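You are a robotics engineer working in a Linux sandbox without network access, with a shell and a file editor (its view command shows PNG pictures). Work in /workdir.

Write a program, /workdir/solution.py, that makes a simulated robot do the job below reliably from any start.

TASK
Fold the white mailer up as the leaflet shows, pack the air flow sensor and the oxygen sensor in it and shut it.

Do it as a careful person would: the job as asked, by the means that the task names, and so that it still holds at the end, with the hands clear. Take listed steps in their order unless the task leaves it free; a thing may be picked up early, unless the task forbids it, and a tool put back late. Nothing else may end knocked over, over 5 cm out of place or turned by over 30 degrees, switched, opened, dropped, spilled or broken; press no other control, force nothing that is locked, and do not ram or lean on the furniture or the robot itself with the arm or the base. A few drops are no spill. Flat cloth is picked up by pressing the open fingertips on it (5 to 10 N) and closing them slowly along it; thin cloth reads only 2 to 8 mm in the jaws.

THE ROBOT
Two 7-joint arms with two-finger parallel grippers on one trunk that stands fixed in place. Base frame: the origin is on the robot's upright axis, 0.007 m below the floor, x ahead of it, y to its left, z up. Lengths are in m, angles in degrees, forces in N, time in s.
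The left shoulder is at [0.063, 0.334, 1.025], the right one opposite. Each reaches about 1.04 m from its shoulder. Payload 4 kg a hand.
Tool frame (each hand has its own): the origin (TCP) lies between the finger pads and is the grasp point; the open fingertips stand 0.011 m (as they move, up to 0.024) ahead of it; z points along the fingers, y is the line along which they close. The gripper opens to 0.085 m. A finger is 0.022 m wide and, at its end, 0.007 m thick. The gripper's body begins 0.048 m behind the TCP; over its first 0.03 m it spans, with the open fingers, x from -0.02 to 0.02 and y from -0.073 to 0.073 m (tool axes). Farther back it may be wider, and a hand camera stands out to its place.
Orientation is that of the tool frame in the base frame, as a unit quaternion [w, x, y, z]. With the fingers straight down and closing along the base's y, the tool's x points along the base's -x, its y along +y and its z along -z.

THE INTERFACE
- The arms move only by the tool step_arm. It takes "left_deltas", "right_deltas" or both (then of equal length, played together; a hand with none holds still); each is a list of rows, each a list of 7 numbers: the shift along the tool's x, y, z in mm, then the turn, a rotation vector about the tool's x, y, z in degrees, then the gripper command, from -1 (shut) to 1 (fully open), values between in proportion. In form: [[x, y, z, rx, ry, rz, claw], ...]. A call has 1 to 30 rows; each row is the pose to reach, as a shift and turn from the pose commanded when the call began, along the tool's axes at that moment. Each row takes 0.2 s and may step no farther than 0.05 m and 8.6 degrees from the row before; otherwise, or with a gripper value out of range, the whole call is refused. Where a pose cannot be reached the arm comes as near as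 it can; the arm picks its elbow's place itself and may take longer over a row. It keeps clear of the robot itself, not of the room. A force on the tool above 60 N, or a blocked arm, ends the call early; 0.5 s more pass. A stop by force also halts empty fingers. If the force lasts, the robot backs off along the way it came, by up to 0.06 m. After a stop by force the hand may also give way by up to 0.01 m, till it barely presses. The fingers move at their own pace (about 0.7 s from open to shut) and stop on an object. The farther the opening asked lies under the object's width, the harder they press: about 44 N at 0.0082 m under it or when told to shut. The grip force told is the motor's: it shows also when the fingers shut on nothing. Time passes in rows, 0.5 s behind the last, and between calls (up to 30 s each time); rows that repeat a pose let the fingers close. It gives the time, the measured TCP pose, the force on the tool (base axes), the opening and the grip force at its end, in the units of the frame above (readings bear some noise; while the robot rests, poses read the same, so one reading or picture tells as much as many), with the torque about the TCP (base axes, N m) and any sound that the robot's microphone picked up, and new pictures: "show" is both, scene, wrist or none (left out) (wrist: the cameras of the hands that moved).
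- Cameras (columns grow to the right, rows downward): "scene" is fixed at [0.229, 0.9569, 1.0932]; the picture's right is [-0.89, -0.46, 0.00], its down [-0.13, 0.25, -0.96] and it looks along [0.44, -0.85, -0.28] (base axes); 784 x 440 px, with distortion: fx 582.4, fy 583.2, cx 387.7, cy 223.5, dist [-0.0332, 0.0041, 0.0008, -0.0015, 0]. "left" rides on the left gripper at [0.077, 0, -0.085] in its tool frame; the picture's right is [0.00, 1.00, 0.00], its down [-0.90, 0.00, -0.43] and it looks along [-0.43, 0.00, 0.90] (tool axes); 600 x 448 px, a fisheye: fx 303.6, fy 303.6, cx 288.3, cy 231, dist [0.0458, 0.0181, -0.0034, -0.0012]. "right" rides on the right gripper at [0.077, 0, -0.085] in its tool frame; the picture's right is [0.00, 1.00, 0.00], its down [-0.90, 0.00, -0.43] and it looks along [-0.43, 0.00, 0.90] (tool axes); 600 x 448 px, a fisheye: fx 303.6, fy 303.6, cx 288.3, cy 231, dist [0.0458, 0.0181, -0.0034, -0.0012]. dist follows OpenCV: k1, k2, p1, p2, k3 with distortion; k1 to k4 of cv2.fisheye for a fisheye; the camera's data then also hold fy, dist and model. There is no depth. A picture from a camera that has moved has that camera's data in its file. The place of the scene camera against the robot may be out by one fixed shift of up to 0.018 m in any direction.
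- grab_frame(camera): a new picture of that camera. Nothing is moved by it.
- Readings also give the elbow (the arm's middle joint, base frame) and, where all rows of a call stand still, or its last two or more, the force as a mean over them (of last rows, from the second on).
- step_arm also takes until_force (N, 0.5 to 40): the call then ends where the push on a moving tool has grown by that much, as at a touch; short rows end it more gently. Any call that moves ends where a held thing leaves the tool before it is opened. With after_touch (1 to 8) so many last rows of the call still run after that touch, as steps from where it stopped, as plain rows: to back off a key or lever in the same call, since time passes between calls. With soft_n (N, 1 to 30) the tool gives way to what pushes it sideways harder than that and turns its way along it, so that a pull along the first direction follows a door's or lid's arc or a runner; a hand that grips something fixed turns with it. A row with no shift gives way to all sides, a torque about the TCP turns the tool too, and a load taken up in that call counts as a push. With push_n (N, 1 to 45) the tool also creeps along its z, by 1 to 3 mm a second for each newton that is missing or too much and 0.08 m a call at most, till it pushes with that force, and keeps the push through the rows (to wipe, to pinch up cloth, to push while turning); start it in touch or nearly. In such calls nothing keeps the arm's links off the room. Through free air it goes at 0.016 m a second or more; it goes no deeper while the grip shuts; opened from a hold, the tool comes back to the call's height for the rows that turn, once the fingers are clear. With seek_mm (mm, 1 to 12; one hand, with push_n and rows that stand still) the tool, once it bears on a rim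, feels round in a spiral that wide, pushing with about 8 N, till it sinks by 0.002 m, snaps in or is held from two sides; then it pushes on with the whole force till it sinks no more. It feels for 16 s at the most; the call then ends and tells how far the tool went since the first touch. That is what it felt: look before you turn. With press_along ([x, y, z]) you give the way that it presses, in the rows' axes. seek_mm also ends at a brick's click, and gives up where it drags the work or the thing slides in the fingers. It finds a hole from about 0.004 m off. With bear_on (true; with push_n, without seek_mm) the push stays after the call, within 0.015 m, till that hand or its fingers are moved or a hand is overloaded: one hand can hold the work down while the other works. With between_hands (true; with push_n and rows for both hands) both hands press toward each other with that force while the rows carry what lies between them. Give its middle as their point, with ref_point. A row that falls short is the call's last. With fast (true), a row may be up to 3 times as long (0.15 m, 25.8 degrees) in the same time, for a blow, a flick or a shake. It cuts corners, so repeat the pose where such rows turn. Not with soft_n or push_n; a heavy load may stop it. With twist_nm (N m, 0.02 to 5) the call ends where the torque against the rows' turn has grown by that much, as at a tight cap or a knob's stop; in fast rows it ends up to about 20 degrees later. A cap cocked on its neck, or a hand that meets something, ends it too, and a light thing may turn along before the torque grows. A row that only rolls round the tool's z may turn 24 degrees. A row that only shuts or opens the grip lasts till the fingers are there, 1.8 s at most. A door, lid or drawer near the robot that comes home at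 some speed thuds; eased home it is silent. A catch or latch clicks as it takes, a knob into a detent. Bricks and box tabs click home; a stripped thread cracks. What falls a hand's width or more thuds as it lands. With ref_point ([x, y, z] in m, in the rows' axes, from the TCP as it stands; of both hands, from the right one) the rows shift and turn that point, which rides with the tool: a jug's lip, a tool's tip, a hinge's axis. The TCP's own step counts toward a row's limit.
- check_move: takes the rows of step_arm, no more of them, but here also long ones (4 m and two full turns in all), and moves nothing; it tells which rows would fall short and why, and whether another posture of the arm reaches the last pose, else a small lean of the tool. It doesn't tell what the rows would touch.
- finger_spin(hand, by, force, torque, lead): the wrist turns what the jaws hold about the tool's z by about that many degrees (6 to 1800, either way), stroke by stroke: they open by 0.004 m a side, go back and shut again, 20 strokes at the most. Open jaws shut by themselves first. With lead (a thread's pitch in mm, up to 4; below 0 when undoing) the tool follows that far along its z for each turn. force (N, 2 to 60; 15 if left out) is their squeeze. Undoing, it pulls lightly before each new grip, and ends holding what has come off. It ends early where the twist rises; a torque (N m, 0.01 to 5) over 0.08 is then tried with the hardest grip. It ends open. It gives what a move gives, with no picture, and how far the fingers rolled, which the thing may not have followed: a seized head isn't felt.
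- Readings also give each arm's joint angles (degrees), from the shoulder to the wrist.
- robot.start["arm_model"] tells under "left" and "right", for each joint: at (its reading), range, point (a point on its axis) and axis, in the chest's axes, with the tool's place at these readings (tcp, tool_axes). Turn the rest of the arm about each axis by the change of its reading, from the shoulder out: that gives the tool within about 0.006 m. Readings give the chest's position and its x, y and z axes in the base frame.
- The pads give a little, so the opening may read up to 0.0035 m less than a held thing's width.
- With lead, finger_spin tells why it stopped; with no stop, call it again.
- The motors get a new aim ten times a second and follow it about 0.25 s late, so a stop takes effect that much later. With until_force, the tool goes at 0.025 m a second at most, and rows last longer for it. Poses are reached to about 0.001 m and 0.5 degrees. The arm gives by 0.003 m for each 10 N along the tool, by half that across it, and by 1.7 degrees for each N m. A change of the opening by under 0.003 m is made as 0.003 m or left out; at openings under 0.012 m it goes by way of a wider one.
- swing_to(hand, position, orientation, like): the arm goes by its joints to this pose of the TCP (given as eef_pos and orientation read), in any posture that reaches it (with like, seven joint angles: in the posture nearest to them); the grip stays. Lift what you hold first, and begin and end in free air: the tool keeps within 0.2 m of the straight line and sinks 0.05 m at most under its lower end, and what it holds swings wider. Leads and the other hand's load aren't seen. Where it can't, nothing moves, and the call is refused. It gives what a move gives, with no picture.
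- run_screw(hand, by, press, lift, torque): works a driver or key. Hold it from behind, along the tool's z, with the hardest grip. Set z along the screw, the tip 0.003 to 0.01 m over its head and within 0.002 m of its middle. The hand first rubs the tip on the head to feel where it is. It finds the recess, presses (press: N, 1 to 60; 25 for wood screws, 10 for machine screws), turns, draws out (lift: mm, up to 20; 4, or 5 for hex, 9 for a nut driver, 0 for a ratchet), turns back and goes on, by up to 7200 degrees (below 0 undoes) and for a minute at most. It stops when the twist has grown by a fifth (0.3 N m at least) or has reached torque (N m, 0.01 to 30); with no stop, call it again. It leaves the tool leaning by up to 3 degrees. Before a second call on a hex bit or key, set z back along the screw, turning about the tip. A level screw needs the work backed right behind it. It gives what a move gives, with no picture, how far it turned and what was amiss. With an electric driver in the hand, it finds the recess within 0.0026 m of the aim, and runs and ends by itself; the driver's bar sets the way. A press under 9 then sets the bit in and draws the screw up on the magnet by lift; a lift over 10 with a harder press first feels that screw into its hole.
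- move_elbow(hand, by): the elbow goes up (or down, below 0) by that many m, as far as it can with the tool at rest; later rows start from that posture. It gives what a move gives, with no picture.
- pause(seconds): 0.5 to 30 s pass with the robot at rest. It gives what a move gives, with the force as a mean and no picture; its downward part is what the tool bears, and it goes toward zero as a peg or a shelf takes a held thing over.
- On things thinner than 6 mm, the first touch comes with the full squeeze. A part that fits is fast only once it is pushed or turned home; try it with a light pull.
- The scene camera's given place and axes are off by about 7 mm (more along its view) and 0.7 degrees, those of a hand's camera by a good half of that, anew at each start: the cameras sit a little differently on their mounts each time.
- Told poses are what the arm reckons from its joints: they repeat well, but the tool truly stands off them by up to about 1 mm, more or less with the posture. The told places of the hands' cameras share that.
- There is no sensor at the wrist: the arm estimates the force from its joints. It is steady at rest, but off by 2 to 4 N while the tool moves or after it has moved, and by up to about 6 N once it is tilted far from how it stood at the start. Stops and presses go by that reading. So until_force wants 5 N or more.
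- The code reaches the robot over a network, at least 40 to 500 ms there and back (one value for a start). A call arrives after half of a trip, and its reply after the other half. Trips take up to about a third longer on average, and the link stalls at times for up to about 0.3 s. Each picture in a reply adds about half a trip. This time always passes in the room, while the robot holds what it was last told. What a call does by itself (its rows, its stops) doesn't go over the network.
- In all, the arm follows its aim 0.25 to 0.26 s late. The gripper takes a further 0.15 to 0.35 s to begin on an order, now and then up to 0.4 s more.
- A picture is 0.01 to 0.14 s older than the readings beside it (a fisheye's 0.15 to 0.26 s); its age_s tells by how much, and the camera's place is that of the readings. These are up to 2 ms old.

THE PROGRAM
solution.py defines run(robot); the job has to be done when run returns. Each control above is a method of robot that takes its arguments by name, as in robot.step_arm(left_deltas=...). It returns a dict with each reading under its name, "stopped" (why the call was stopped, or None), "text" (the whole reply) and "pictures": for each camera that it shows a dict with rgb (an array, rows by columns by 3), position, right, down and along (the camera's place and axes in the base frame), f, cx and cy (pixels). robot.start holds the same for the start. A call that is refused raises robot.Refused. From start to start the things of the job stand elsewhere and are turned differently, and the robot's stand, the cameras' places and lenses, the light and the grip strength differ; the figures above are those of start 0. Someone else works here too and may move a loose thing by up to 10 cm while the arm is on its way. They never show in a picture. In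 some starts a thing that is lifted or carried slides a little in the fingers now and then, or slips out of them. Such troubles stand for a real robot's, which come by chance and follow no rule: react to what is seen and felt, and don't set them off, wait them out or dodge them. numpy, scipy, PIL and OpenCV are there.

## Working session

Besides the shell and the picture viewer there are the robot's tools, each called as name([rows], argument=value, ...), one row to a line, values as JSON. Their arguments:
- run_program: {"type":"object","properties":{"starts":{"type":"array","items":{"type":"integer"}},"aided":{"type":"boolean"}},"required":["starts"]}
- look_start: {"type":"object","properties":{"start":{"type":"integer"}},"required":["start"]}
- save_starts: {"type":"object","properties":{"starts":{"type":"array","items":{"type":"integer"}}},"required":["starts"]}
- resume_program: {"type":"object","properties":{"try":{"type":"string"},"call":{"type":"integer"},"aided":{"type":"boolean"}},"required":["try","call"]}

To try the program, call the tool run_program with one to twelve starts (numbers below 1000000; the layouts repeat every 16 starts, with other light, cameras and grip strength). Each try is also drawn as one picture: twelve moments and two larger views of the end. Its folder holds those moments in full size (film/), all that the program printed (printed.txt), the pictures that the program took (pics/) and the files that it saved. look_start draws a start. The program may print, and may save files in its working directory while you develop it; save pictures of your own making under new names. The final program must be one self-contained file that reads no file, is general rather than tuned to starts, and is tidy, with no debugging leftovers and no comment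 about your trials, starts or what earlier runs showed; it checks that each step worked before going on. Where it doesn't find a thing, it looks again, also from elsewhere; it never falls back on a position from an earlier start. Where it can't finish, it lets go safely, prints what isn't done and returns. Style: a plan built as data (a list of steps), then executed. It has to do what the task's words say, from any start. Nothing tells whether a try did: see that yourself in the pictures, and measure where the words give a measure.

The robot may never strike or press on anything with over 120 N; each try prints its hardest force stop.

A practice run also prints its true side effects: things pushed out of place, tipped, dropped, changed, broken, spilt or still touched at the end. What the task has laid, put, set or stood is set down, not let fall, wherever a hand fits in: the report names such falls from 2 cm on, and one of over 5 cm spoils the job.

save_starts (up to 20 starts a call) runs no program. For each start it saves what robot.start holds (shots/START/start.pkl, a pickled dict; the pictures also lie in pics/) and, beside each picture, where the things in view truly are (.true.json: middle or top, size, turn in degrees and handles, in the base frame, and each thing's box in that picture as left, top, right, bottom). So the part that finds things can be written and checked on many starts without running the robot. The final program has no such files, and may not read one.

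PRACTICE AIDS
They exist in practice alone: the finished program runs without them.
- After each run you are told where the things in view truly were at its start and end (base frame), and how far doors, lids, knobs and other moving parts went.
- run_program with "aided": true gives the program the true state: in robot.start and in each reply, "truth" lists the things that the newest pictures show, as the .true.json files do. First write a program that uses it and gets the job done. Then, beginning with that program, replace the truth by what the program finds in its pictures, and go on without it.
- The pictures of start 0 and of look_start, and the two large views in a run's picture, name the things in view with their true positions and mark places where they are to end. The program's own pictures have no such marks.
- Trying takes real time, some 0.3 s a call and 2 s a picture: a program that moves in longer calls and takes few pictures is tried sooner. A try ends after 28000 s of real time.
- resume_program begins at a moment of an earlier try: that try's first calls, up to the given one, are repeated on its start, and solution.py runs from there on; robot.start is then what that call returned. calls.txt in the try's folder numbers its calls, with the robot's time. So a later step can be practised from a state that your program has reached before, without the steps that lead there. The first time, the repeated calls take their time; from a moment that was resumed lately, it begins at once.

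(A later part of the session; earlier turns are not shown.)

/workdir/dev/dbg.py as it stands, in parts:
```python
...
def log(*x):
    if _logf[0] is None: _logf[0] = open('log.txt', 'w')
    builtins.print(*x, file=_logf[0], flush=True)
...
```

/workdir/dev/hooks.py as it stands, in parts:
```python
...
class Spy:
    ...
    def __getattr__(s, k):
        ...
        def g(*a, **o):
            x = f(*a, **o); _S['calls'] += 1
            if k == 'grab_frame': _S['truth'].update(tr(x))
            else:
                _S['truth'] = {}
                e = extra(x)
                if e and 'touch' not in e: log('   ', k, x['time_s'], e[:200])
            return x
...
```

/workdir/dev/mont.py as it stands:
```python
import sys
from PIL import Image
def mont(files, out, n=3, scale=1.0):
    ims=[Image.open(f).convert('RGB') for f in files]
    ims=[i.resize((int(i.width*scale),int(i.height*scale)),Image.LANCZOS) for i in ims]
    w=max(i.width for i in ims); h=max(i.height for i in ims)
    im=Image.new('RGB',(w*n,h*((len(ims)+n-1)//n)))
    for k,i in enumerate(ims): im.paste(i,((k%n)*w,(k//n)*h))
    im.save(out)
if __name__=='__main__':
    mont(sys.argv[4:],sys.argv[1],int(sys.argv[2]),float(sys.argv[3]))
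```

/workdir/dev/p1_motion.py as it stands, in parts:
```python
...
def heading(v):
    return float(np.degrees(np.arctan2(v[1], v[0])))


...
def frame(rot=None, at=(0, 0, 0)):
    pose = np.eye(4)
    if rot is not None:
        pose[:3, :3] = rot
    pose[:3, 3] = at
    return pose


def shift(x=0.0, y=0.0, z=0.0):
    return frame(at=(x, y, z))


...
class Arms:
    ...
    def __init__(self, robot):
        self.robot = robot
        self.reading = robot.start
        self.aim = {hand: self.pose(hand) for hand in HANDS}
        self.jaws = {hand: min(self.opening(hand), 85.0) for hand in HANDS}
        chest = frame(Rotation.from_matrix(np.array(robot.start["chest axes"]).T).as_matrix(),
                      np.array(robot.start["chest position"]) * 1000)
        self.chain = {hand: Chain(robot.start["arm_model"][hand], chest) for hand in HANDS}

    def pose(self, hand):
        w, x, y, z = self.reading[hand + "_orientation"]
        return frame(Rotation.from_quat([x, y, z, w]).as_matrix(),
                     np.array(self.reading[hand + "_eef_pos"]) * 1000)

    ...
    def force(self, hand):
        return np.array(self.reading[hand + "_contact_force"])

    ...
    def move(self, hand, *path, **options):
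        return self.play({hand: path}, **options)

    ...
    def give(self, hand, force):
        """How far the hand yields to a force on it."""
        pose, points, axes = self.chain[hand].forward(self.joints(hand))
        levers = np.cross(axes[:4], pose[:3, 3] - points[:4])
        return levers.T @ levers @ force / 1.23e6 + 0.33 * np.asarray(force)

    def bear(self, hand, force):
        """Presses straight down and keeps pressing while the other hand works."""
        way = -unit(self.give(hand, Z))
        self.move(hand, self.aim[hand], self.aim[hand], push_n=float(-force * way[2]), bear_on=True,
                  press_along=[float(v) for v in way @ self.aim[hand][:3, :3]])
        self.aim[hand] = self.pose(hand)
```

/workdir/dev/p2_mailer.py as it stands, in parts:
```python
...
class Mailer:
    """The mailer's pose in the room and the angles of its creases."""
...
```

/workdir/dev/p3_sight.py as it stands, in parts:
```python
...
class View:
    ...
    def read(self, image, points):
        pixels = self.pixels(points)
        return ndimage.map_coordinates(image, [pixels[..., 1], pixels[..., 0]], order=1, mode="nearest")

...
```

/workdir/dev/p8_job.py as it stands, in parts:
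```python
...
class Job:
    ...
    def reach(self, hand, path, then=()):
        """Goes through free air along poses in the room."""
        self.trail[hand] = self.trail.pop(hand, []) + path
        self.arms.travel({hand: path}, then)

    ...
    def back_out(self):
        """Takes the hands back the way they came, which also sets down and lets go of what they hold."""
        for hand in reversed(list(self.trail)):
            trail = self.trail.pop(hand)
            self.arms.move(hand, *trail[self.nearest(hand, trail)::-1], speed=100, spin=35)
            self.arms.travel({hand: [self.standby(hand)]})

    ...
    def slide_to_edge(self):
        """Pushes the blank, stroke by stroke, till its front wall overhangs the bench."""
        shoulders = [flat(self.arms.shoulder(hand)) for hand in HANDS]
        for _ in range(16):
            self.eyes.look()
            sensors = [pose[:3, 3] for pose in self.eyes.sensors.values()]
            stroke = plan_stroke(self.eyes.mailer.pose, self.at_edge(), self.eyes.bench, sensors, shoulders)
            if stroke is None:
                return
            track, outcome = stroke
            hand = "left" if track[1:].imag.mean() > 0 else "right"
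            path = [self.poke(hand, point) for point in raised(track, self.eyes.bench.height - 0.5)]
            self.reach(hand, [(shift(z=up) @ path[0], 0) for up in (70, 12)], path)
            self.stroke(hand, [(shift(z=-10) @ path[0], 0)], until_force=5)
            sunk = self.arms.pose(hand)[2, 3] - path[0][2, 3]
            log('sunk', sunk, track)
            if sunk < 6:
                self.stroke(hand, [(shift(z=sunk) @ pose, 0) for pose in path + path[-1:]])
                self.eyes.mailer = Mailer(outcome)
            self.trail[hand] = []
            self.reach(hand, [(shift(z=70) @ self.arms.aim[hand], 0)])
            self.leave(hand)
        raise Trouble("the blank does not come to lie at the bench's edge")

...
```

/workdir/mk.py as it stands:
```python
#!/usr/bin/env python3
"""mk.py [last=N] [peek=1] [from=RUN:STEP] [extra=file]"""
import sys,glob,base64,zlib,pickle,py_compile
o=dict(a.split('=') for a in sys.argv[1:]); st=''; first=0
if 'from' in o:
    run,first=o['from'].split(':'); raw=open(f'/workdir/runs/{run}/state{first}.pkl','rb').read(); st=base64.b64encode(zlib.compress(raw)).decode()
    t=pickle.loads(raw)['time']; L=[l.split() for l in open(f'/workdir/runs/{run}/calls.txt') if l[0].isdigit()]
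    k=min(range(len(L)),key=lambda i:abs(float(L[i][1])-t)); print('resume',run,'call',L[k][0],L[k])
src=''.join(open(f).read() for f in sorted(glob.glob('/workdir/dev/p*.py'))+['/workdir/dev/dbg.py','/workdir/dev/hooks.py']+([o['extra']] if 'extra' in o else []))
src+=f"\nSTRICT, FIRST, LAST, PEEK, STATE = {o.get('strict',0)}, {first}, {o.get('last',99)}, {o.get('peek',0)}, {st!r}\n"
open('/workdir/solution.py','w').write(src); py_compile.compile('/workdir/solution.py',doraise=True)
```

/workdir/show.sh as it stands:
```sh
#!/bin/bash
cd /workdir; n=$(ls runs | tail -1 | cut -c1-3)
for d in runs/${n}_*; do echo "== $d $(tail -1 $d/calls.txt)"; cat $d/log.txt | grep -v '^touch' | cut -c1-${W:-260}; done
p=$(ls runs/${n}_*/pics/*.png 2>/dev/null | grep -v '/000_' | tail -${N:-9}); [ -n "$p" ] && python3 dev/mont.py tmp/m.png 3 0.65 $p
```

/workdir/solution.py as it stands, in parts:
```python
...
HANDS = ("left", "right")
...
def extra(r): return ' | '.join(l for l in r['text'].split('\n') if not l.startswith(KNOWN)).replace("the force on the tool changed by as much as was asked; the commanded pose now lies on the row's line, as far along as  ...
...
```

```bash
cd /workdir && ./show.sh
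```

```text
== runs/030_start1 121 200.3 s grab_frame
STEP 0 bring the arms into working posture t=0.0
STEP 1 find the mailer t=7.7
  calib True [1.9 0.8 3.1][-0.2  0.1  0.5] [ 1.7 -3.6 -3.4][0.1 0.2 0. ] #3 box [ 629.7 -139.7  751.6] 21.4 err [ 4.9 -0.4  0.6] 0.0 
STEP 2 feel how high it lies t=16.2
  calib True [1.4 0.3 3.8][-0.2  0.2  0.5] [ 1.3 -4.7 -3.5][-0.1  0.2  0.1] #3 box [ 629.3 -139.8  750.8] 21.4 
STEP 3 find the sensors t=32.2
  sensors #3 oxy:0.63 air:0.82 air [ 686.5 -413.5] -130 oxy [855.   68.5] -119
STEP 4 move the oxygen sensor out of the way t=32.2
  sensors #4 air:0.43 oxy:0.68 oxy [855.   68.5] -122 err [-1.7  3.7  0.3] 0
grip 18.1
STEP 5 move the air flow sensor out of the way t=60.5
STEP 6 slide the blank to the bench's edge t=60.5
  look 330/332 #5 box [ 629.7 -139.5  750.8] 21.4 err [ 4.5 -0.3 -0.2] 0.1 
sunk -0.20477684155309817 [519.6-260.3j 524.8-248.4j 531.9-219.2j 539.9-190.3j 548.8-161.7j 558.6-133.3j]
  look 394/396 #6 box [655.3 -34.8 750.8] 20.9 err [ 4.2 -0.2 -0.2] 0.1 
sunk 0.09522315844697005 [544.1-154.6j 549.4-142.7j 553.6-125.7j 558.1-108.8j 562.8 -92.j  568.  -75.2j]
  look 386/388 #7 box [677.3  30.9 750.8] 19.8 err [ 4.2 -0.4 -0.2] 0.2 
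sunk -0.3047768415531209 [690.8+266.9j 683.3+256.3j 698.9+214.1j 710.8+170.7j 719. +126.5j 723.5 +81.7j]
  look 439/439 #8 box [ 636.8 -127.3  750.8] 0.2 err [ 4.6 -0.5 -0.2] 0.1 
sunk -0.3047768415531209 [543.4+89.9j 554.1+82.4j 599. +84.1j 643.6+78.6j 686.9+66.2j 727.6+47.2j]
  look 478/478 #9 box [ 691.8 -177.7  750.8] -30.2 err [ 4.8 -0.4 -0.2] 0.1 
sunk 0.3298372636122622 [782.1-313.9j 778.8-301.3j 733.9-298.8j 690. -289.2j 648.2-272.7j 609.6-249.7j]
  look 446/446 #10 box [613.  -91.6 750.8] -61.6 err [ 4.6 -0.7 -0.2] 0.1 
sunk -0.004776841553166378 [619.2-254.9j 622.9-242.4j 592.6-209.2j 567.3-172.j  547.6-131.6j 533.9 -88.8j]
  look 449/452 #11 box [599.8  50.3 750.8] -90.5 err [ 4.2 -0.8 -0.2] 0.1 
sunk -0.40477684155302995 [673.2+196.3j 663.9+187.1j 668.3+170.2j 672.3+153.2j 675.9+136.j  679. +118.8j]
  look 473/473 #12 box [598.8 -12.5 750.8] -96.2 err [ 4.4 -0.9 -0.2] 0.2 
STEP 7 sight the cameras in t=147.9
  calib True [4.4 0.6 5.3][-0.1  0.3  0.7] [-3.8 -4.2 -3.6][-0.1  0.1  0.2] #16 box [594.4 -12.6 750.8] -96.4 err [ 0.  -1.  -0.2] -0.0 
STEP 8 fold the front wall t=164.6
hold -1.089662526503389
  peek bent #17 t=189.5 L[-2.6  1.7 33. ] R[-1.6 -2.3  3.4] box [596.  -12.6 751.1] -96.2 t0 F=134
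  peek TROUBLE a hand was held up on its way (the left hand fell short) #18 t=198.7 L[ 0.2 -0.5 -0.2] R[-2.1 -1.3 -0.1] box [591.9 -10.8 751. ] -96.2 t0 F=79
FAILED travel:272 <reach:1127 <let_up:1173 <fold_front:1383 <attempt:1598 ^^^^^^^^^^\n  File "solution.py", line 272, in travel\n    raise Trouble(f"a hand was held up on its way ({stopped})")\n<run_path>.Trouble: a hand was held up on its way (the left hand f
[ 20  61 -23  45  16  84 -30] [-38  48 -35  91 -34  58 117] [85.1, 84.7]
box [591.9 -10.8 751. ] -96.2 t0 F=79
== runs/030_start11 428 701.0 s grab_frame
STEP 0 bring the arms into working posture t=0.0
STEP 1 find the mailer t=15.8
  calib True [ 3.4  3.  10.1][-0.3  0.3 -0.1] [ 3.6  3.5 -0.9][-0.1 -0.1 -0.1] #3 box [568.   41.5 743.4] 67.7 err [ 2.3 -0.6  0.4] 0.1 
STEP 2 feel how high it lies t=24.4
  calib True [ 3.8  3.  10.3][-0.3  0.3 -0.1] [ 4.   3.3 -0.5][-0.1 -0.2 -0.2] #3 box [567.5  41.3 743. ] 67.7 
STEP 3 find the sensors t=40.7
  sensors #3 oxy:0.67 air:0.84 oxy [591.5 411.5] -104 air [ 640.  -221.5] 105
STEP 4 move the oxygen sensor out of the way t=40.7
STEP 5 move the air flow sensor out of the way t=40.7
  sensors #4 oxy:0.00 air:0.82 air [ 640.  -221.5] 105 err [-1.3 -2.8  2.5] 1
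grip 24.400000000000002
STEP 6 slide the blank to the bench's edge t=65.0
  look 388/389 #5 box [567.7  41.4 743. ] 67.7 err [ 2.  -0.8 -0. ] 0.1 
sunk -0.0001491208004154032 [556.5+204.4j 561.5+192.4j 603.1+175.2j 640.9+151.j  673.8+120.4j 700.7 +84.4j]
  look 389/390 span150 #6 box [568.1  36.9 743. ] 67.0 err [ 1.7 -0.8  0. ] 0.2 
sunk -0.0001491208004154032 [559. +200.1j 563.8+188.j  605.2+170.4j 642.7+145.6j 675.2+114.6j 701.6 +78.3j]
  look 391/391 span150 #7 box [569.1  34.1 743. ] 66.3 err [ 2.  -0.8  0. ] 0.2 
sunk 0.2998508791995391 [561.9+197.3j 566.7+185.2j 607.8+167.1j 645. +141.9j 677.1+110.5j 703.2 +73.8j]
  look 397/400 span150 #8 box [573.2  26.7 743. ] 63.3 err [ 2.  -0.9  0. ] 0.1 
sunk -0.0001491208004154032 [574.7+190.1j 578.7+177.8j 618.8+157.5j 654.7+130.3j 685.1 +97.3j 709.1 +59.3j]
  look 399/401 span150 #9 box [573.1  23.4 743. ] 62.7 err [ 1.8 -0.9  0. ] 0.1 
sunk 0.09985087919949365 [576.3+186.7j 580.3+174.3j 620.1+153.6j 655.7+126.1j 685.7 +92.7j 709.4 +54.5j]
  look 401/402 span150 #10 box [575.2  15.4 743. ] 60.2 err [ 1.7 -0.8  0. ] 0.1 
sunk 0.09985087919949365 [585.4+178.5j 588.8+166.j  627.8+143.6j 662.1+114.6j 690.7 +79.9j 712.7 +40.7j]
  look 398/402 span150 #11 box [577.    8.5 743. ] 58.2 err [ 2.  -0.7  0. ] 0.2 
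sunk 0.09985087919949365 [592.9+171.2j 595.8+158.5j 634. +134.8j 667.3+104.6j 694.7 +69.j  715.3 +29.j ]
  look 400/401 span150 #12 box [577.6   4.5 743. ] 57.1 err [ 1.9 -0.8  0. ] 0.1 
sunk -0.0001491208004154032 [596.5+166.8j 599.2+154.1j 636.9+129.6j 669.6 +98.8j 696.3 +62.7j 716.2 +22.4j]
  look 397/399 span150 #13 box [577.5   2.2 743. ] 56.6 err [ 1.7 -0.4  0. ] 0.0 
sunk -0.0001491208004154032 [598. +164.3j 600.6+151.6j 638. +126.8j 670.4 +95.6j 696.8 +59.2j 716.3 +18.7j]
  look 397/398 span150 #14 box [578.   -4.7 743. ] 54.5 err [ 1.8 -0.8  0. ] 0.0 
sunk -0.0001491208004154032 [604.3+156.6j 606.5+143.7j 631.3+127.j  654.1+107.4j 674.3 +85.3j 691.7 +60.9j]
  look 388/392 span40 #15 box [577.7  -9.  743. ] 53.7 err [ 1.9 -0.8  0. ] 0.1 
sunk 0.09985087919949365 [606.4+151.9j 608.4+139.j  644.5+112.3j 675.3 +79.6j 699.8 +41.9j 717.2  +0.4j]
  look 393/393 span150 #16 box [578.  -12.8 743. ] 52.5 err [ 1.9 -0.8  0. ] 0.0 
sunk 0.09985087919949365 [610. +147.4j 611.7+134.6j 636. +117.j  658.  +96.6j 677.4 +73.7j 693.9 +48.7j]
  look 391/395 span40 #17 box [581.4 -23.  743. ] 48.6 err [ 2.  -0.9 -0. ] 0.1 
sunk 0.09985087919949365 [624.1+134.7j 624.9+121.8j 648. +102.6j 668.5 +80.8j 686.4 +56.7j 701.2 +30.6j]
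  look 402/404 span40 #18 box [585.5 -39.3 743. ] 41.2 err [ 1.9 -0.8 -0. ] 0.1 
sunk 0.2998508791995391 [648.2+111.6j 647.3 +98.6j 667.7 +76.6j 685.3 +52.3j 699.9 +26.1j 711.3  -1.6j]
  look 395/398 span40 #19 box [584.4 -45.3 743. ] 39.6 err [ 2.4 -0.6 -0. ] -0.1 
sunk -0.5001491208005291 [517.3-194.3j 518.6-181.4j 516.2-151.4j 514.8-121.5j 514.4 -91.5j 514.9 -61.5j]
  look 409/411 span40 #20 box [586.8 -19.8 743. ] 37.1 err [ 1.8 -0.7  0. ] 0.1 
sunk 0.2998508791995391 [660. +126.3j 658.2+113.4j 673.7 +87.7j 686.1 +60.4j 695.1 +31.8j 700.8  +2.4j]
  peek TROUBLE the blank does not come to lie at the bench's edge #21 t=280.0 L[-0.5 -0.3 -0.4] R[ 0.   0.8 -1.2] box [583.8 -38.5 743. ] 30.4 t0 
  look 408/411 span40 #22 box [585.8 -38.8 743. ] 30.6 err [ 2.  -0.4  0. ] 0.2 
  look 407/411 #23 box [585.8 -38.8 743. ] 30.6 err [ 2.  -0.3  0. ] 0.2 
sunk 0.4998508791994709 [675.2+98.j  672. +85.4j 680.2+56.6j 685.1+27.j  686.5 -3.j  684.6-32.9j]
  look 406/408 span40 #24 box [580.4 -55.3 743. ] 25.0 err [ 2.  -0.7  0. ] 0.1 
sunk -0.6001491208004381 [477.9-182.6j 482.4-170.4j 485.3-153.2j 488.6-136.j  492.2-118.9j 496.1-101.8j]
  look 457/461 #25 box [587.6 -23.9 743. ] 20.8 err [ 1.9 -0.7  0. ] 0.1 
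sunk 0.39985087919956186 [698.9+95.7j 693.6+83.8j 696.8+54.j  696.6+24.j  692.9 -5.7j 685.9-34.9j]
  look 454/459 span40 #26 box [587.1 -25.3 743. ] 20.2 err [ 2.  -0.8  0. ] 0.2 
sunk 0.4998508791994709 [699.7+93.1j 694.3+81.3j 697.1+51.4j 696.6+21.4j 692.6 -8.3j 685.3-37.4j]
  look 451/454 span40 #27 box [584.4 -31.3 743. ] 18.2 err [ 2.3 -0.4  0. ] 0.2 
sunk 0.39985087919956186 [701.1+83.j  695.3+71.4j 696.7+54.j  697. +36.5j 696.2+19.j  694.2 +1.6j]
  look 449/451 span40 #28 box [581.7 -36.1 743. ] 16.5 err [ 2.  -0.7  0. ] 0.1 
sunk 0.4998508791994709 [701.8+74.7j 695.6+63.2j 693. +45.9j 689.4+28.8j 684.8+12.j  679.1 -4.6j]
  look 449/451 span40 #29 box [576.8 -42.6 743. ] 14.2 err [ 2.1 -0.8  0. ] 0.1 
sunk 0.09985087919949365 [433.6+145.4j 445.7+140.8j 485.2+162.2j 527.8+176.7j 572.1+184.j  617.1+183.8j]
  look 452/454 span150 #30 box [579.  -44.2 743. ] 13.8 err [ 1.9 -0.5  0. ] 0.2 
sunk -0.3001491208004836 [437.1+144.8j 449.2+140.1j 488.9+161.3j 531.5+175.5j 575.9+182.5j 620.8+181.9j]
  look 461/464 span150 #31 box [581.4 -46.2 743. ] 13.3 err [ 2.2 -0.7  0. ] 0.1 
sunk 0.09985087919949365 [441.1+144.j  453.1+139.2j 493. +160.j  535.7+173.9j 580.2+180.5j 625.1+179.6j]
  look 473/475 span150 #32 box [583.4 -47.8 743. ] 13.0 err [ 2.2 -0.7  0. ] 0.2 
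sunk -0.0001491208004154032 [444.3+143.2j 456.3+138.4j 496.3+158.9j 539.1+172.5j 583.6+178.9j 628.5+177.7j]
  look 485/486 span150 #33 box [586.4 -49.7 743. ] 12.0 err [ 2.1 -0.7  0. ] 0.1 
sunk 0.09985087919949365 [447.5 +41.4j 460.4 +42.6j 474.9 +68.9j 492.3 +93.2j 512.6+115.3j 535.3+134.9j]
  look 489/491 #34 box [612.6  -6.6 743. ] -1.7 err [ 2.1 -0.9 -0. ] 0.2 
sunk 0.2998508791995391 [526.5+213.5j 536.9+205.7j 553.7+210.4j 570.9+213.9j 588.2+216.4j 605.6+217.7j]
  look 500/502 #35 box [619.   -7.2 743. ] -4.9 err [ 2.2 -0.8 -0. ] 0.2 
sunk 0.09985087919949365 [545.3+217.4j 555.3+209.1j 584.7+214.8j 614.6+217.1j 644.6+216.2j 674.3+211.9j]
  look 500/502 span40 #36 box [619.6  -7.5 743. ] -5.2 err [ 1.8 -0.6 -0. ] 0.1 
sunk 0.19985087919951638 [546.9+217.5j 556.9+209.1j 586.3+214.6j 616.2+216.9j 646.2+215.8j 675.9+211.3j]
  look 510/510 span40 #37 box [622.5 -10.8 743. ] -6.1 err [ 2.2 -0.7 -0. ] 0.2 
sunk 0.09985087919949365 [553.4+215.3j 563.2+206.7j 592.7+211.8j 622.7+213.5j 652.6+212.j  682.2+207.1j]
  look 517/519 span40 #38 box [627.  -15.4 743. ] -8.2 err [ 2.2 -0.5 -0. ] 0.2 
sunk -0.12440376200254377 [761.8-107.7j 754.  -97.3j 709.3-101.9j 664.3-100.j  620.1 -91.8j 577.6 -77.3j]
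  peek TROUBLE the blank does not come to lie at the bench's edge #39 t=487.6 L[-1.3  0.4  0.7] R[ 1.2  1.9 -1. ] box [624.1 -14.3 743. ] -8.4 t0 
  look 519/519 span150 #40 box [626.3 -14.9 743. ] -8.2 err [ 2.2 -0.7 -0. ] 0.2 
  look 518/519 #41 box [626.3 -15.  743. ] -8.2 err [ 2.2 -0.7 -0. ] 0.2 
sunk -0.33158365185795446 [761. -107.4j 753.2 -97.j  708.5-101.5j 663.6 -99.6j 619.4 -91.3j 576.8 -76.8j]
  look 516/519 span150 #42 box [625.6 -14.1 743. ] -8.2 err [ 2.5 -0.5 -0. ] 0.3 
sunk 0.06471630971623199 [760.4-106.5j 752.6 -96.1j 707.9-100.6j 663.  -98.7j 618.8 -90.5j 576.2 -76.j ]
  look 514/516 span150 #43 box [623.7 -12.5 743. ] -8.1 err [ 2.3 -0.6 -0. ] 0.2 
sunk -0.24729242353430436 [758.7-104.7j 750.9 -94.3j 708.3-108.9j 664. -116.5j 619.1-116.9j 574.6-110.2j]
  look 512/513 span150 #44 box [621.  -11.4 743. ] -8.4 err [ 2.2 -0.6 -0. ] 0.1 
sunk -0.37752704479430577 [755.5-104.2j 747.7 -93.8j 705.1-108.1j 660.8-115.5j 615.9-115.7j 571.4-108.8j]
  look 508/510 span150 #45 box [618.1 -10.3 743. ] -8.7 err [ 2.2 -1.  -0. ] 0.1 
sunk -0.3099704352500794 [752. -103.9j 744.3 -93.5j 701.6-107.6j 657.2-114.7j 612.3-114.6j 567.9-107.4j]
  look 496/499 span150 #46 box [610.6  -7.7 743. ] -10.0 err [ 2.4 -0.8 -0. ] 0.1 
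sunk -0.2889220736012703 [742.4-104.4j 734.9 -93.7j 691.9-106.9j 647.4-113.j  602.5-111.9j 558.3-103.7j]
  look 376/380 #47 box [505.4  41.6 743. ] -42.9 err [ 2.3 -1.1  0. ] 0.1 
sunk -0.0001491208004154032 [585.6+264.j  588.3+251.2j 625.6+226.1j 658.2+195.2j 685.4+159.4j 706.3+119.6j]
  look 388/391 span40 #48 box [506.6  36.8 743. ] -44.8 err [ 2.  -1.2  0. ] 0.1 
sunk 0.39985087919956186 [594.1+256.3j 596.4+243.6j 632.8+217.2j 664.4+185.2j 690.4+148.5j 710. +108.1j]
  look 414/415 span40 #49 box [507.8  30.2 743. ] -47.8 err [ 2.  -0.9  0. ] 0.2 
sunk 0.19985087919951638 [606.6+244.9j 608.3+232.j  643.3+203.8j 673.2+170.2j 697.2+132.2j 714.7 +90.8j]
  look 414/415 span40 #50 box [507.7  27.2 743. ] -48.9 err [ 1.9 -0.9  0. ] 0.2 
sunk 0.4998508791994709 [610.8+239.9j 612.1+226.9j 646.5+198.j  675.8+163.9j 699. +125.4j 715.7 +83.6j]
  look 417/417 span150 #51 box [508.   25.8 743. ] -49.5 err [ 2.1 -1.   0. ] 0.2 
sunk 0.2998508791995391 [613.3+237.4j 614.6+224.5j 648.7+195.2j 677.5+160.7j 700.4+122.j  716.6 +80.1j]
  look 425/425 span40 #52 box [508.4  21.3 743. ] -51.1 err [ 2.  -0.7  0. ] 0.1 
sunk 0.19985087919951638 [619.5+230.j  620.4+217.j  653.7+186.8j 681.6+151.6j 703.4+112.3j 718.5 +69.9j]
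  look 429/432 span40 #53 box [509.4  16.6 743. ] -53.0 err [ 2.4 -1.   0. ] 0.2 
sunk 0.2998508791995391 [627.1+221.5j 627.6+208.6j 659.9+177.3j 686.7+141.2j 707.2+101.2j 720.9 +58.4j]
  look 433/434 span40 #54 box [509.5  14.2 743. ] -53.9 err [ 2.2 -1.   0. ] 0.3 
sunk 0.4998508791994709 [630.7+217.1j 630.9+204.1j 662.7+172.4j 688.9+135.8j 708.7 +95.5j 721.7 +52.4j]
  look 435/435 span150 #55 box [509.4  12.  743. ] -54.5 err [ 2.1 -0.9  0. ] 0.1 
sunk 0.19985087919951638 [632.8+213.6j 632.9+200.6j 664.3+168.5j 690.1+131.6j 709.5 +91.1j 722.  +47.9j]
  look 436/437 span40 #56 box [510.1   7.6 743. ] -56.4 err [ 2.1 -0.9  0. ] 0.1 
sunk 0.2998508791995391 [639.8+205.2j 639.5+192.3j 662.3+172.8j 682.8+150.9j 700.7+126.8j 715.8+101.j ]
  peek TROUBLE the blank does not come to lie at the bench's edge #57 t=700.7 L[0.4 2.5 0.4] R[-0.2  1.4  1. ] box [508.1  -1.  743. ] -60.3 t0 
FAILED
== runs/030_start13 100 210.8 s grab_frame
STEP 0 bring the arms into working posture t=0.0
STEP 1 find the mailer t=17.8
  calib True [-0.1 -0.2 -4. ][0.1 0.1 0. ] [-0.1 -0.8  3.8][-0.1  0.2 -0.4] #3 box [ 621.7 -297.4  733.8] -9.4 err [ 0.1 -3.   0.8] -0.0 
STEP 2 feel how high it lies t=30.5
  calib True [-0.2 -0.6 -4.4][0.  0.1 0. ] [-0.5 -0.7  4.5][-0.1  0.2 -0.4] #3 box [ 621.4 -297.6  733. ] -9.4 
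STEP 3 find the sensors t=47.6
  sensors #3 oxy:0.72 air:0.77 air [ 546.5 -471.5] 126 oxy [637.  158.5] 48
STEP 4 move the oxygen sensor out of the way t=47.6
  sensors #4 air:0.53 oxy:0.72 oxy [636.5 160. ] 48 err [-0.3  0.4 -0.5] 1
grip 18.0
STEP 5 move the air flow sensor out of the way t=78.3
  sensors #5 air:0.78 oxy:0.44 air [ 548.5 -472. ] 123 err [-3.9 -0.5  1.5] 0
grip 24.0
STEP 6 slide the blank to the bench's edge t=100.9
  look 382/383 #6 box [ 621.4 -297.5  733. ] -9.4 err [-0.1 -3.1  0. ] 0.0 
sunk -0.11205260720157639 [465. -344.8j 475.6-337.2j 473.2-292.3j 477.8-247.6j 489.3-204.2j 507.5-163.1j]
  look 444/444 #7 box [ 653.1 -215.   733. ] -41.3 err [-0.2 -3.4  0. ] 0.0 
sunk -0.012052607201553656 [715.7-365.9j 714.8-352.9j 687.8-339.8j 662.2-324.2j 638.2-306.3j 616. -286.1j]
  look 504/505 #8 box [ 609.7 -135.9  733. ] -64.4 err [-0.2 -3.6  0. ] -0.1 
sunk 0.0879473927983554 [738.1-236.9j 725.8-232.6j 683.3-217.9j 643. -198.j  605.3-173.4j 571. -144.3j]
  look 476/477 #9 box [514.   -4.7 733. ] -92.9 err [ 0.1 -3.7  0. ] -0.0 
STEP 7 sight the cameras in t=146.5
  calib True [-1.2  1.9 -6. ][-0.1  0.2 -0.1] [ 0.8 -2.5  4.5][ 0.1  0.2 -0.6] #13 box [514.8  -1.3 733. ] -92.7 err [ 1.  -0.3  0. ] 0.1 
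STEP 8 fold the front wall t=168.6
hold -0.7105659246582263
  peek bent #14 t=195.9 L[-4.   1.  38.1] R[-3.9 -0.8  1.6] box [514.8  -1.4 733. ] -92.7 t0 F=136 eLF=-2 eRF=-2
  peek TROUBLE a hand was held up on its way (the left hand fell short) #15 t=207.0 L[-0.4 -1.1 -0.5] R[-0.6  1.1 -0.5] box [510.6   2.8 733.1] -92.9 t0 F=80 eLF=-1 eRF=-1
FAILED travel:272 <reach:1127 <let_up:1173 <fold_front:1383 <attempt:1598 ^^^^^^^^^^\n  File "solution.py", line 272, in travel\n    raise Trouble(f"a hand was held up on its way ({stopped})")\n<run_path>.Trouble: a hand was held up on its way (the left hand f
[ 18  51 -23  71  14  67 -39] [-24  40  -8 103 -52  66 139] [85.2, 84.9]
box [510.6   2.8 733.1] -92.9 t0 F=80 eLF=-1 eRF=-1
```

```bash
cd /workdir && ls dev/old; grep -n -A8 "def unbear\|def release\|def let_up\|def unhold" dev/old/*.py | cut -c1-200 | head -40; cat > show.sh <<'E'
#!/bin/bash
cd /workdir; n=${R:-$(ls runs | tail -1 | cut -c1-3)}
for d in runs/${n}_*; do echo "== $d $(tail -1 $d/calls.txt)"; cat $d/log.txt | grep -v '^touch' | sed -n "/^STEP ${S:-.*} /,\$p" | grep -E "${G:-.}" | cut -c1-${W:-230} | tail -${T:-25}; done
p=$(ls runs/${n}_*/pics/*.png 2>/dev/null | grep -v '/000_' | tail -${N:-6}); [ -n "$p" ] && python3 dev/mont.py tmp/m.png 3 0.65 $p
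E
```

```text
base0.py
e1.py
e2.py
e_close0.py
e_ears.py
e_front.py
e_lid.py
e_side.py
e_side2.py
e_wing.py
job0.py
p4_bench_v1.py
p5_paths.py
```

```bash
cd /workdir && cut -c1-190 dev/old/job0.py | head -70; cut -c1-190 dev/old/e_ears.py
```

```text
REST_JOINTS = [0, 20, 0, 90, 0, 70, 140]
class Job:
    def __init__(s, robot):
        s.arms = a = Arms(robot); s.robot = robot
        r = a.reading
        if 'white mailer' not in tr(r): r = robot.grab_frame(camera='scene')
        s.box = true_box(r)
        if a.reading['time_s'] > 1: s.box[2, 3] = globals().get('BOXZ', 744.8)
    def survey(s):
        r = s.arms.reading
        if 'white mailer' not in tr(r): r = s.robot.grab_frame(camera='scene')
        z = s.box[2, 3]; s.box = true_box(r); s.box[2, 3] = z
    def W(s, hand, p):
        if isinstance(p, tuple):
            force = s.box[:3, :3] @ (np.array(p[2] if len(p) > 2 else (0, 0, 0), float) * (SIDE[hand], 1, 1))
            return (shift(*-s.arms.give(hand, force)) @ s.W(hand, p[0]), p[1])
        return s.box @ (p if hand == 'right' else mirrored(p))
    def local(s, hand, measured=False):
        p = inv(s.box) @ (s.arms.pose(hand) if measured else s.arms.aim[hand])
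        return p if hand == 'right' else mirrored(p)
    def go(s, hand, *path, then=(), **o): s.arms.travel({hand: [s.W(hand, p) for p in path]}, [s.W(hand, p) for p in then], **o)
    def work(s, hand, path, **o):
        o.setdefault('speed', 80); o.setdefault('spin', 30)
        st = s.arms.move(hand, *[s.W(hand, p) for p in path], **o)
        if st: log('STOP', st)
    def steps(s, tag, hand, path, **o):
        for k, p in enumerate(path): s.work(hand, [p], **o); say(f'{tag}{k} {s.arms.joints(hand).astype(int)}', s.arms)
    def touch(s, hand, pose):
        s.work(hand, [shift(z=5) @ pose], speed=150)
        err = (s.local(hand, True) - s.local(hand))[:3, 3]
        s.arms.move(hand, s.W(hand, shift(z=-12) @ pose), until_force=6)
        dz = (s.local(hand, True) - pose)[2, 3]
        log('touch', hand, 'err', err, 'dz %.2f' % dz)
        return dz
    def hold(s, hand, pose, opening, force=38, up=110):
        s.go(hand, (shift(z=up) @ pose, opening), then=[pose])
        dz = s.touch(hand, pose); s.arms.bear(hand, force); return dz
    def rise(s, hand, by=110):
        s.arms.move(hand, shift(z=by) @ s.arms.aim[hand]); s.arms.aim[hand] = s.arms.pose(hand)
    def cage(s, goal):
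        a = s.arms; B = s.box
        att = {h: leaning(180 - SIDE[h] * 60, (180 + SIDE[h] * 30, 6)) for h in HANDS}
        def spot(h, B, z): return tips_at(apply(B, (SIDE[h] * 116, 119, z)), att[h])
        a.travel({h: [(spot(h, B, 150), 0), spot(h, B, 8.0)] for h in HANDS})
        mid = shift(0, 119, 0)
        path = [blend(B @ mid, goal @ mid, t) @ inv(mid) for t in np.linspace(0, 1, 8)]
        a.play({h: [spot(h, P, -2.5) for P in path] for h in HANDS}, speed=80)
        a.travel({h: [spot(h, goal, 150), shift(-120, -SIDE[h] * 150, 0) @ spot(h, goal, 180)] for h in HANDS}, show='scene')
        s.survey(); say('caged', a)
def rest(a, t): a.reading = a.robot.pause(seconds=t)
def run(robot):
    j = Job(robot); a = j.arms; R, L = 'right', 'left'
    for h, o in ((R, L), (L, R)):
        if h == L:
            j.hold(R, on_side(), 60); j.rise(L, 110); j.survey()
        for w in ('back', 'front'):
            path = [behind_ear(w, 80, an) for an in range(-20, 141, 10)]
            j.go(h, (shift(40, 0, 70) @ path[0][0], 0), shift(25, 0, 0) @ path[0][0], path[0][0], then=path)
            j.work(h, path[:12]); say(f'{h} {w} 90', a)
            j.work(h, path[12:], show='wrist'); say('140', a); rest(a, 6)
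            j.work(h, [behind_ear(w, 80, an)[0] for an in range(130, 49, -20)]); 
            j.go(h, shift(50, 0, 30) @ j.local(h), show='wrist'); say('free', a)
    robot.grab_frame(camera='scene')
```

```bash
cd /workdir && python3 - <<'E'
s=open('dev/p1_motion.py').read()
s=s.replace('''                  press_along=[float(v) for v in way @ self.aim[hand][:3, :3]])
        self.aim[hand] = self.pose(hand)
''','''                  press_along=[float(v) for v in way @ self.aim[hand][:3, :3]])
        self.aim[hand] = shift(*-self.give(hand, force * Z)) @ self.pose(hand)
        self.bearing.add(hand)

    def ease(self, hand):
        """Takes the press off a hand, without dragging what it bears on."""
        if hand in self.bearing:
            self.bearing.remove(hand)
            self.move(hand, self.pose(hand), shift(z=10) @ self.pose(hand), shift(z=10) @ self.pose(hand), speed=60)
            self.aim[hand] = self.pose(hand)
''').replace('''        chest = frame(Rot''','''        self.bearing = set()
        chest = frame(Rot''')
open('dev/p1_motion.py','w').write(s)
s=open('dev/p8_job.py').read()
s=s.replace('''        trail = self.trail.pop(hand)
        self.reach(hand, trail[-2::-1])''','''        self.arms.ease(hand)
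        self.reach(hand, self.trail.pop(hand)[-3::-1])''')
s=s.replace('''            trail = self.trail.pop(hand)
            self.arms.move(''','''            self.arms.ease(hand)
            trail = self.trail.pop(hand)
            self.arms.move(''')
s=s.replace('''            log('sunk', sunk, track)
''','').replace("[(shift(z=sunk) @ pose, 0) for pose in path + path[-1:]]","[(shift(z=sunk - 4) @ pose, 0) for pose in path[:1] + path + path[-1:]]")
s=s.replace('''                self.eyes.mailer = Mailer(outcome)
''','''                log(f'  push {hand} {self.arms.force(hand)} to {outcome[:2, 3]} {heading(outcome[:, 0]):.0f}')
                self.eyes.mailer = Mailer(outcome)
''')
open('dev/p8_job.py','w').write(s)
E
./mk.py strict=6 peek=1 last=12 from=030_start11:6
```

```text
resume 030_start11 call 29 ['29', '65.0', 's', 'step_arm']
```

resume_program(try="030_start11", call=29, aided=true)

```text
start 11: the program ran to its end; ended at 210 s after 91 calls; force stops 0; side effects: return box is still touched; picture: runs/031_start11/film.png
truly, at the start (base frame, m): white mailer middle [0.566, 0.042, 0.743], turned 68.0 degrees; air flow sensor middle [0.637, -0.221, 0.75], turned 104.0 degrees; white mailer inside top [0.562, 0.044, 0.744], turned 68.0 degrees; oxygen sensor middle [0.591, 0.412, 0.752], turned -102.0 degrees; white mailer right lid wing middle [0.454, 0.189, 0.743], turned to 0.0 degrees (shut 90.0, open 0.0); white mailer right back ear middle [0.532, 0.167, 0.743], turned to 0.0 degrees (shut 90.0, open 0.0); white mailer right wall top middle [0.621, 0.176, 0.743], turned to -0.0 degrees (shut 90.0, open 0.0); white mailer right inner wall middle [0.633, 0.205, 0.743], turned to -0.0 degrees (shut 90.0, open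 0.0); white mailer right outer wall middle [0.609, 0.146, 0.743], turned to -0.0 degrees (shut 90.0, open 0.0); white mailer lid middle [0.418, 0.103, 0.743], turned to -0.0 degrees (shut 90.0, open 0.0); white mailer back wall middle [0.491, 0.073, 0.743], turned to -0.0 degrees (shut 90.0, open 0.0); white mailer tuck flap middle [0.349, 0.132, 0.743], turned to -0.0 degrees (shut 90.0, open 0.0); white mailer right front ear middle [0.678, 0.107, 0.743], turned to -0.0 degrees (shut 90.0, open 0.0); white mailer left lid wing middle [0.383, 0.017, 0.743], turned to 0.0 degrees (shut 90.0, open 0.0); white mailer left back ear middle [0.454, -0.022, 0.743], turned to 0.0 degrees (shut 90.0, open 0.0); white mailer front wall middle [0.64, 0.012, 0.743], turned to 0.0 degrees (shut 90.0, open 0.0)
truly, at the end (base frame, m): white mailer middle [0.51, 0.032, 0.743], turned -83.0 degrees; air flow sensor middle [0.693, -0.354, 0.75], turned 101.0 degrees; white mailer inside top [0.514, 0.033, 0.744], turned -83.0 degrees; white mailer front wall middle [0.454, 0.025, 0.771], turned to 79.5 degrees (shut 90.0, open 0.0); white mailer back wall middle [0.59, 0.042, 0.743], turned to 0.0 degrees (shut 90.0, open 0.0); white mailer left outer wall middle [0.496, 0.144, 0.743], turned to 0.0 degrees (shut 90.0, open 0.0); white mailer left front ear middle [0.441, 0.127, 0.77], turned to -1.1 degrees (shut 90.0, open 0.0); white mailer left back ear middle [0.576, 0.143, 0.743], turned to 0.0 degrees (shut 90.0, open 0.0); white mailer left wall top middle [0.493, 0.176, 0.743], turned to 0.0 degrees (shut 90.0, open 0.0); white mailer right outer wall middle [0.523, -0.079, 0.743], turned to -0.0 degrees (shut 90.0, open 0.0); white mailer right front ear middle [0.465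, -0.076, 0.77], turned to -1.1 degrees (shut 90.0, open 0.0); white mailer left inner wall middle [0.489, 0.207, 0.743], turned to 0.0 degrees (shut 90.0, open 0.0); white mailer right back ear middle [0.601, -0.06, 0.743], turned to 0.2 degrees (shut 90.0, open 0.0); white mailer lid middle [0.668, 0.051, 0.743], turned to -0.0 degrees (shut 90.0, open 0.0); white mailer left lid wing middle [0.657, 0.144, 0.743], turned to 0.0 degrees (shut 90.0, open 0.0); white mailer right wall top middle [0.527, -0.112, 0.743], turned to 0.4 degrees (shut 90.0, open 0.0)
truly, parts that move: white mailer right lid wing turns from 90 (shut) to 0 (open) degrees: 0 at the start, 0 to 0 on the way, 0 at the end; white mailer right back ear turns from 90 (shut) to 0 (open) degrees: 0 at the start, 0 to 0.4 on the way, 0.2 at the end; white mailer right wall top turns from 90 (shut) to 0 (open) degrees: -0 at the start, -0 to 0.4 on the way, 0.4 at the end; white mailer right inner wall turns from 90 (shut) to 0 (open) degrees: -0 at the start, -0 to -0 on the way, 0 at the end; white mailer right outer wall turns from 90 (shut) to 0 (open) degrees: -0 at the start, -0 to 0.1 on the way, -0 at the end; white mailer lid turns from 90 (shut) to 0 (open) degrees: -0 at the start, -0 to -0 on the way, -0 at the end; white mailer back wall turns from 90 (shut) to 0 (open) degrees: -0 at the start, -0 to -0 on the way, 0 at the end; white mailer tuck flap turns from 90 (shut) to 0 (open) degrees: -0 at the start, -0 to -0 on the way, 0 at the end
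Trouble in the step 'fold the front wall': a hand was held up on its way (the right hand fell short)
```

```bash
cd /workdir && T=45 ./show.sh
```

```text
== runs/031_start11 120 209.7 s grab_frame
STEP 6 slide the blank to the bench's edge t=65.0
  look 388/389 #1 box [567.8  41.2 743. ] 67.7 err [ 2.1 -0.9 -0. ] 0.1 
  push left [-2.3  3.9  6.7] to [606.2 -33.7] 27
  look 505/507 #2 box [612.2 -41.  743. ] 30.1 err [ 2.  -0.6 -0. ] 0.2 
  push right [ 2.5 -5.8  8.8] to [615.4  70.3] -0
  look 417/418 #3 box [619.2  72.4 743. ] 1.0 err [ 1.9 -0.7 -0. ] 0.1 
  push left [3.  3.  7.4] to [520.1  20.8] -38
  look 428/429 span150 #4 box [605.6  53.8 743. ] -7.5 err [ 2.  -0.7 -0. ] 0.1 
  push left [3.4 1.7 7. ] to [500.   17.3] -47
  look 412/412 #5 box [498.6  10.2 743. ] -45.0 err [ 2.  -0.7  0. ] 0.2 
  push left [-2.2  3.7  7.8] to [514.7 -14.6] -83
  look 441/442 #6 box [516.7 -35.  743. ] -77.3 err [ 2.3 -1.1  0. ] 0.1 
  push right [ 1.3 -5.   8.6] to [525.4  -2.4] -81
  look 480/480 #7 box [523.   -2.8 743. ] -80.8 err [ 2.  -1.3  0. ] 0.2 
  push right [ 3.1 -2.3  3.7] to [511.   30.9] -83
  look 469/470 #8 box [511.7  30.9 743. ] -83.1 err [ 2.1 -1.1  0. ] 0.2 
STEP 7 sight the cameras in t=158.9
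  calib True [ 3.1  3.7 10.3][-0.4  0.4  0.2] [ 2.9  2.7 -0.2][-0.1 -0.3  0. ] #12 box [510.5  32.8 743. ] -83.4 err [ 1.   0.8 -0. ] -0.1 
STEP 8 fold the front wall t=174.9
hold -0.36387478526182804
  peek bent #13 t=198.8 L[-3.8  4.  39.5] R[-1.  -0.4  2.1] box [509.9  32.2 743. ] -83.1 t0 F=135 eLF=-1 eRF=-1
    step_arm 207.0 right hand out of reach, approached as far as the arm can: row 14 (row 14: joint 7 at its end (1 is at the shoulder); short by 0.009 m and 7.0 degrees)
  peek TROUBLE a hand was held up on its way (the right hand fell short) #14 t=208.1 L[-3.7  4.  39.5] R[ 0.1  0.8 -0.2] box [509.9  32.2 743. ] -83.1 t0 F=80 eLF=-1 eRF=-1
FAILED travel:273 <reach:1136 <leave:1161 <bend:1210 <fold_front:1391 <attempt:1608 ^^^^^^^^^\n  File "solution.py", line 273, in travel\n    raise Trouble(f"a hand was held up on its way ({stopped})")\n<run_path>.Trouble: a hand 
[ 20  52 -14  82  10  50 -43] [ -30  110 -142  110  -92 -105  175] [85.7, 63.6]
box [509.9  32.2 743. ] -83.1 t0 F=80 eLF=-1 eRF=-1
```

```bash
cd /workdir && python3 - <<'E'
s=open('dev/hooks.py').read()
s=s.replace('''                e = extra(x)
''','''                fr = [f.name for f in traceback.extract_stack()[:-1] if f.name not in ('run', 'attempt', 'play', 'move', 'travel', 'reach', 'stroke', 'g') and f.filename.endswith('solution.py')]
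                with open('joints.txt', 'a') as J: builtins.print(x['time_s'], k[:4], '/'.join(fr[-3:]), *(f"{h[0].upper()}{len(o.get(h + '_deltas', []))} {np.array(x[h + '_joint angles']).astype(int).tolist()} w{x[h + '_opening'] * 1000:.0f} f{np.round(x[h + '_contact_force']).astype(int).tolist()}".replace(', ', ',') for h in HANDS if h + '_deltas' in o or o.get('hand') == h), file=J)
                with open('moves.pkl', 'ab') as J: pickle.dump((k, o, {n: v for n, v in x.items() if n not in ('pictures', 'truth')}), J)
                e = extra(x)
''')
open('dev/hooks.py','w').write(s)
E
cat dev/kin.py | cut -c1-200; ./mk.py strict=6 peek=0 last=8 from=031_start11:7
```

```text
def _rod(a,t):
    t=np.radians(t); K=np.array([[0,-a[2],a[1]],[a[2],0,-a[0]],[-a[1],a[0],0]])
    return np.eye(3)+np.sin(t)*K+(1-np.cos(t))*K@K
class Chain0:
    def __init__(s, model):
        s.at=np.array(model['at']); s.lim=np.array(model['range']); s.pt=np.array(model['point'])*1000+(0,0,1025); s.ax=unit(model['axis'])
        s.tool=frame(Rotation.from_matrix(np.array(model['tool_axes']).T).as_matrix(), np.array(model['tcp'])*1000+(0,0,1025))
    def fk(s,q):
        R=np.eye(3); p=np.zeros(3); pts=[]; axs=[]
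        for i in range(7):
            pts.append(R@s.pt[i]+p); axs.append(R@s.ax[i])
            r=_rod(s.ax[i],q[i]-s.at[i]); p=p+R@(s.pt[i]-r@s.pt[i]); R=R@r
        return frame(R,p)@s.tool,np.array(pts),np.array(axs)
    def ik(s,T,q,it=15):
        q=np.array(q,float); mid=s.lim.mean(1); half=np.ptp(s.lim,axis=1)/2
        for k in range(it):
            F,p,a=s.fk(q); e=np.r_[(T[:3,3]-F[:3,3])/300,np.radians(F[:3,:3]@rotvec(inv(F)@T))]
            if np.linalg.norm(e)<2e-3 and k>1: break
            J=np.vstack([np.cross(a,F[:3,3]-p).T/300,a.T]); u=(q-mid)/half
            W=np.diag(1/(1+30*u**40)); Ji=W@J.T@np.linalg.inv(J@W@J.T+1e-4*np.eye(6))
            up=np.r_[np.cross(a[:3],p[3]-p[:3])[:,2],0,0,0,0]/400
            d=Ji@e+(np.eye(7)-np.linalg.pinv(J)@J)@(-0.15*u**9+0.02*up)*(k<2)
            d*=min(1,.3/np.abs(d).max()); q=np.clip(q+np.degrees(d),s.lim[:,0],s.lim[:,1])
        return q,apart(s.fk(q)[0],T)
_s=pickle.load(open('/workdir/shots/9/start.pkl','rb'))
CH={h:Chain0(_s['arm_model'][h]) for h in HANDS}
HOMEQ=[0,25,-35,80,15,80,142]
def follow(hand,poses,q=HOMEQ,names=None,quiet=False):
    c=CH[hand]; q=np.array(q,float); ok=True
    for k,T in enumerate(poses):
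        T0=c.fk(q)[0]; d,a=apart(T0,T); n=int(max(d/30,a/8))+1; worst=0; m=999
        for i in range(n):
            q,e=c.ik(blend(T0,T,(i+1)/n),q); worst=max(worst,e[0],e[1]*3); m=min(m,(q-c.lim[:,0]).min(),(c.lim[:,1]-q).min())
        ok&=worst<2
        if not quiet: print(hand,names[k] if names else k,np.round(q).astype(int),f'margin {m:.0f}','wrist',np.round(c.fk(q)[1][5]).astype(int),'FAIL %.0f'%worst if worst>2 else '')
    return q if not quiet else (q,ok)
resume 031_start11 call 86 ['86', '158.9', 's', 'pause']
```

resume_program(try="031_start11", call=86, aided=true)

```text
start 11: the program ran to its end; ended at 209 s after 29 calls; force stops 0; side effects: return box is still touched; picture: runs/032_start11/film.png
truly, at the start (base frame, m): white mailer middle [0.566, 0.042, 0.743], turned 68.0 degrees; air flow sensor middle [0.637, -0.221, 0.75], turned 104.0 degrees; white mailer inside top [0.562, 0.044, 0.744], turned 68.0 degrees; oxygen sensor middle [0.591, 0.412, 0.752], turned -102.0 degrees; white mailer right lid wing middle [0.454, 0.189, 0.743], turned to 0.0 degrees (shut 90.0, open 0.0); white mailer right back ear middle [0.532, 0.167, 0.743], turned to 0.0 degrees (shut 90.0, open 0.0); white mailer right wall top middle [0.621, 0.176, 0.743], turned to -0.0 degrees (shut 90.0, open 0.0); white mailer right inner wall middle [0.633, 0.205, 0.743], turned to -0.0 degrees (shut 90.0, open 0.0); white mailer right outer wall middle [0.609, 0.146, 0.743], turned to -0.0 degrees (shut 90.0, open 0.0); white mailer lid middle [0.418, 0.103, 0.743], turned to -0.0 degrees (shut 90.0, open 0.0); white mailer back wall middle [0.491, 0.073, 0.743], turned to -0.0 degrees (shut 90.0, open 0.0); white mailer tuck flap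 middle [0.349, 0.132, 0.743], turned to -0.0 degrees (shut 90.0, open 0.0); white mailer right front ear middle [0.678, 0.107, 0.743], turned to -0.0 degrees (shut 90.0, open 0.0); white mailer left lid wing middle [0.383, 0.017, 0.743], turned to 0.0 degrees (shut 90.0, open 0.0); white mailer left back ear middle [0.454, -0.022, 0.743], turned to 0.0 degrees (shut 90.0, open 0.0); white mailer front wall middle [0.64, 0.012, 0.743], turned to 0.0 degrees (shut 90.0, open 0.0)
truly, at the end (base frame, m): white mailer middle [0.51, 0.032, 0.743], turned -83.0 degrees; air flow sensor middle [0.693, -0.354, 0.75], turned 101.0 degrees; white mailer inside top [0.514, 0.033, 0.744], turned -83.0 degrees; white mailer front wall middle [0.453, 0.025, 0.771], turned to 78.8 degrees (shut 90.0, open 0.0); white mailer back wall middle [0.59, 0.042, 0.743], turned to 0.0 degrees (shut 90.0, open 0.0); white mailer left outer wall middle [0.497, 0.144, 0.743], turned to 0.0 degrees (shut 90.0, open 0.0); white mailer left front ear middle [0.441, 0.127, 0.77], turned to -0.2 degrees (shut 90.0, open 0.0); white mailer left back ear middle [0.576, 0.143, 0.743], turned to 0.0 degrees (shut 90.0, open 0.0); white mailer left wall top middle [0.493, 0.176, 0.743], turned to 0.0 degrees (shut 90.0, open 0.0); white mailer right outer wall middle [0.523, -0.08, 0.743], turned to -0.0 degrees (shut 90.0, open 0.0); white mailer right front ear middle [0.465, -0.076, 0.77], turned to -0.2 degrees (shut 90.0, open 0.0); white mailer left inner wall middle [0.489, 0.207, 0.743], turned to 0.0 degrees (shut 90.0, open 0.0); white mailer right back ear middle [0.601, -0.06, 0.743], turned to 0.2 degrees (shut 90.0, open 0.0); white mailer lid middle [0.668, 0.051, 0.743], turned to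 -0.0 degrees (shut 90.0, open 0.0); white mailer left lid wing middle [0.657, 0.143, 0.743], turned to 0.0 degrees (shut 90.0, open 0.0); white mailer right inner wall middle [0.531, -0.143, 0.743], turned to 0.0 degrees (shut 90.0, open 0.0)
truly, parts that move: white mailer right lid wing turns from 90 (shut) to 0 (open) degrees: 0 at the start, 0 to 0 on the way, 0 at the end; white mailer right back ear turns from 90 (shut) to 0 (open) degrees: 0 at the start, 0 to 0.4 on the way, 0.2 at the end; white mailer right wall top turns from 90 (shut) to 0 (open) degrees: -0 at the start, -0 to 0.4 on the way, 0.4 at the end; white mailer right inner wall turns from 90 (shut) to 0 (open) degrees: -0 at the start, -0 to -0 on the way, 0 at the end; white mailer right outer wall turns from 90 (shut) to 0 (open) degrees: -0 at the start, -0 to -0 on the way, -0 at the end; white mailer lid turns from 90 (shut) to 0 (open) degrees: -0 at the start, -0 to -0 on the way, -0 at the end; white mailer back wall turns from 90 (shut) to 0 (open) degrees: -0 at the start, -0 to -0 on the way, 0 at the end; white mailer tuck flap turns from 90 (shut) to 0 (open) degrees: -0 at the start, -0 to -0 on the way, 0 at the end
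Trouble in the step 'fold the front wall': a hand was held up on its way (the right hand fell short)
```

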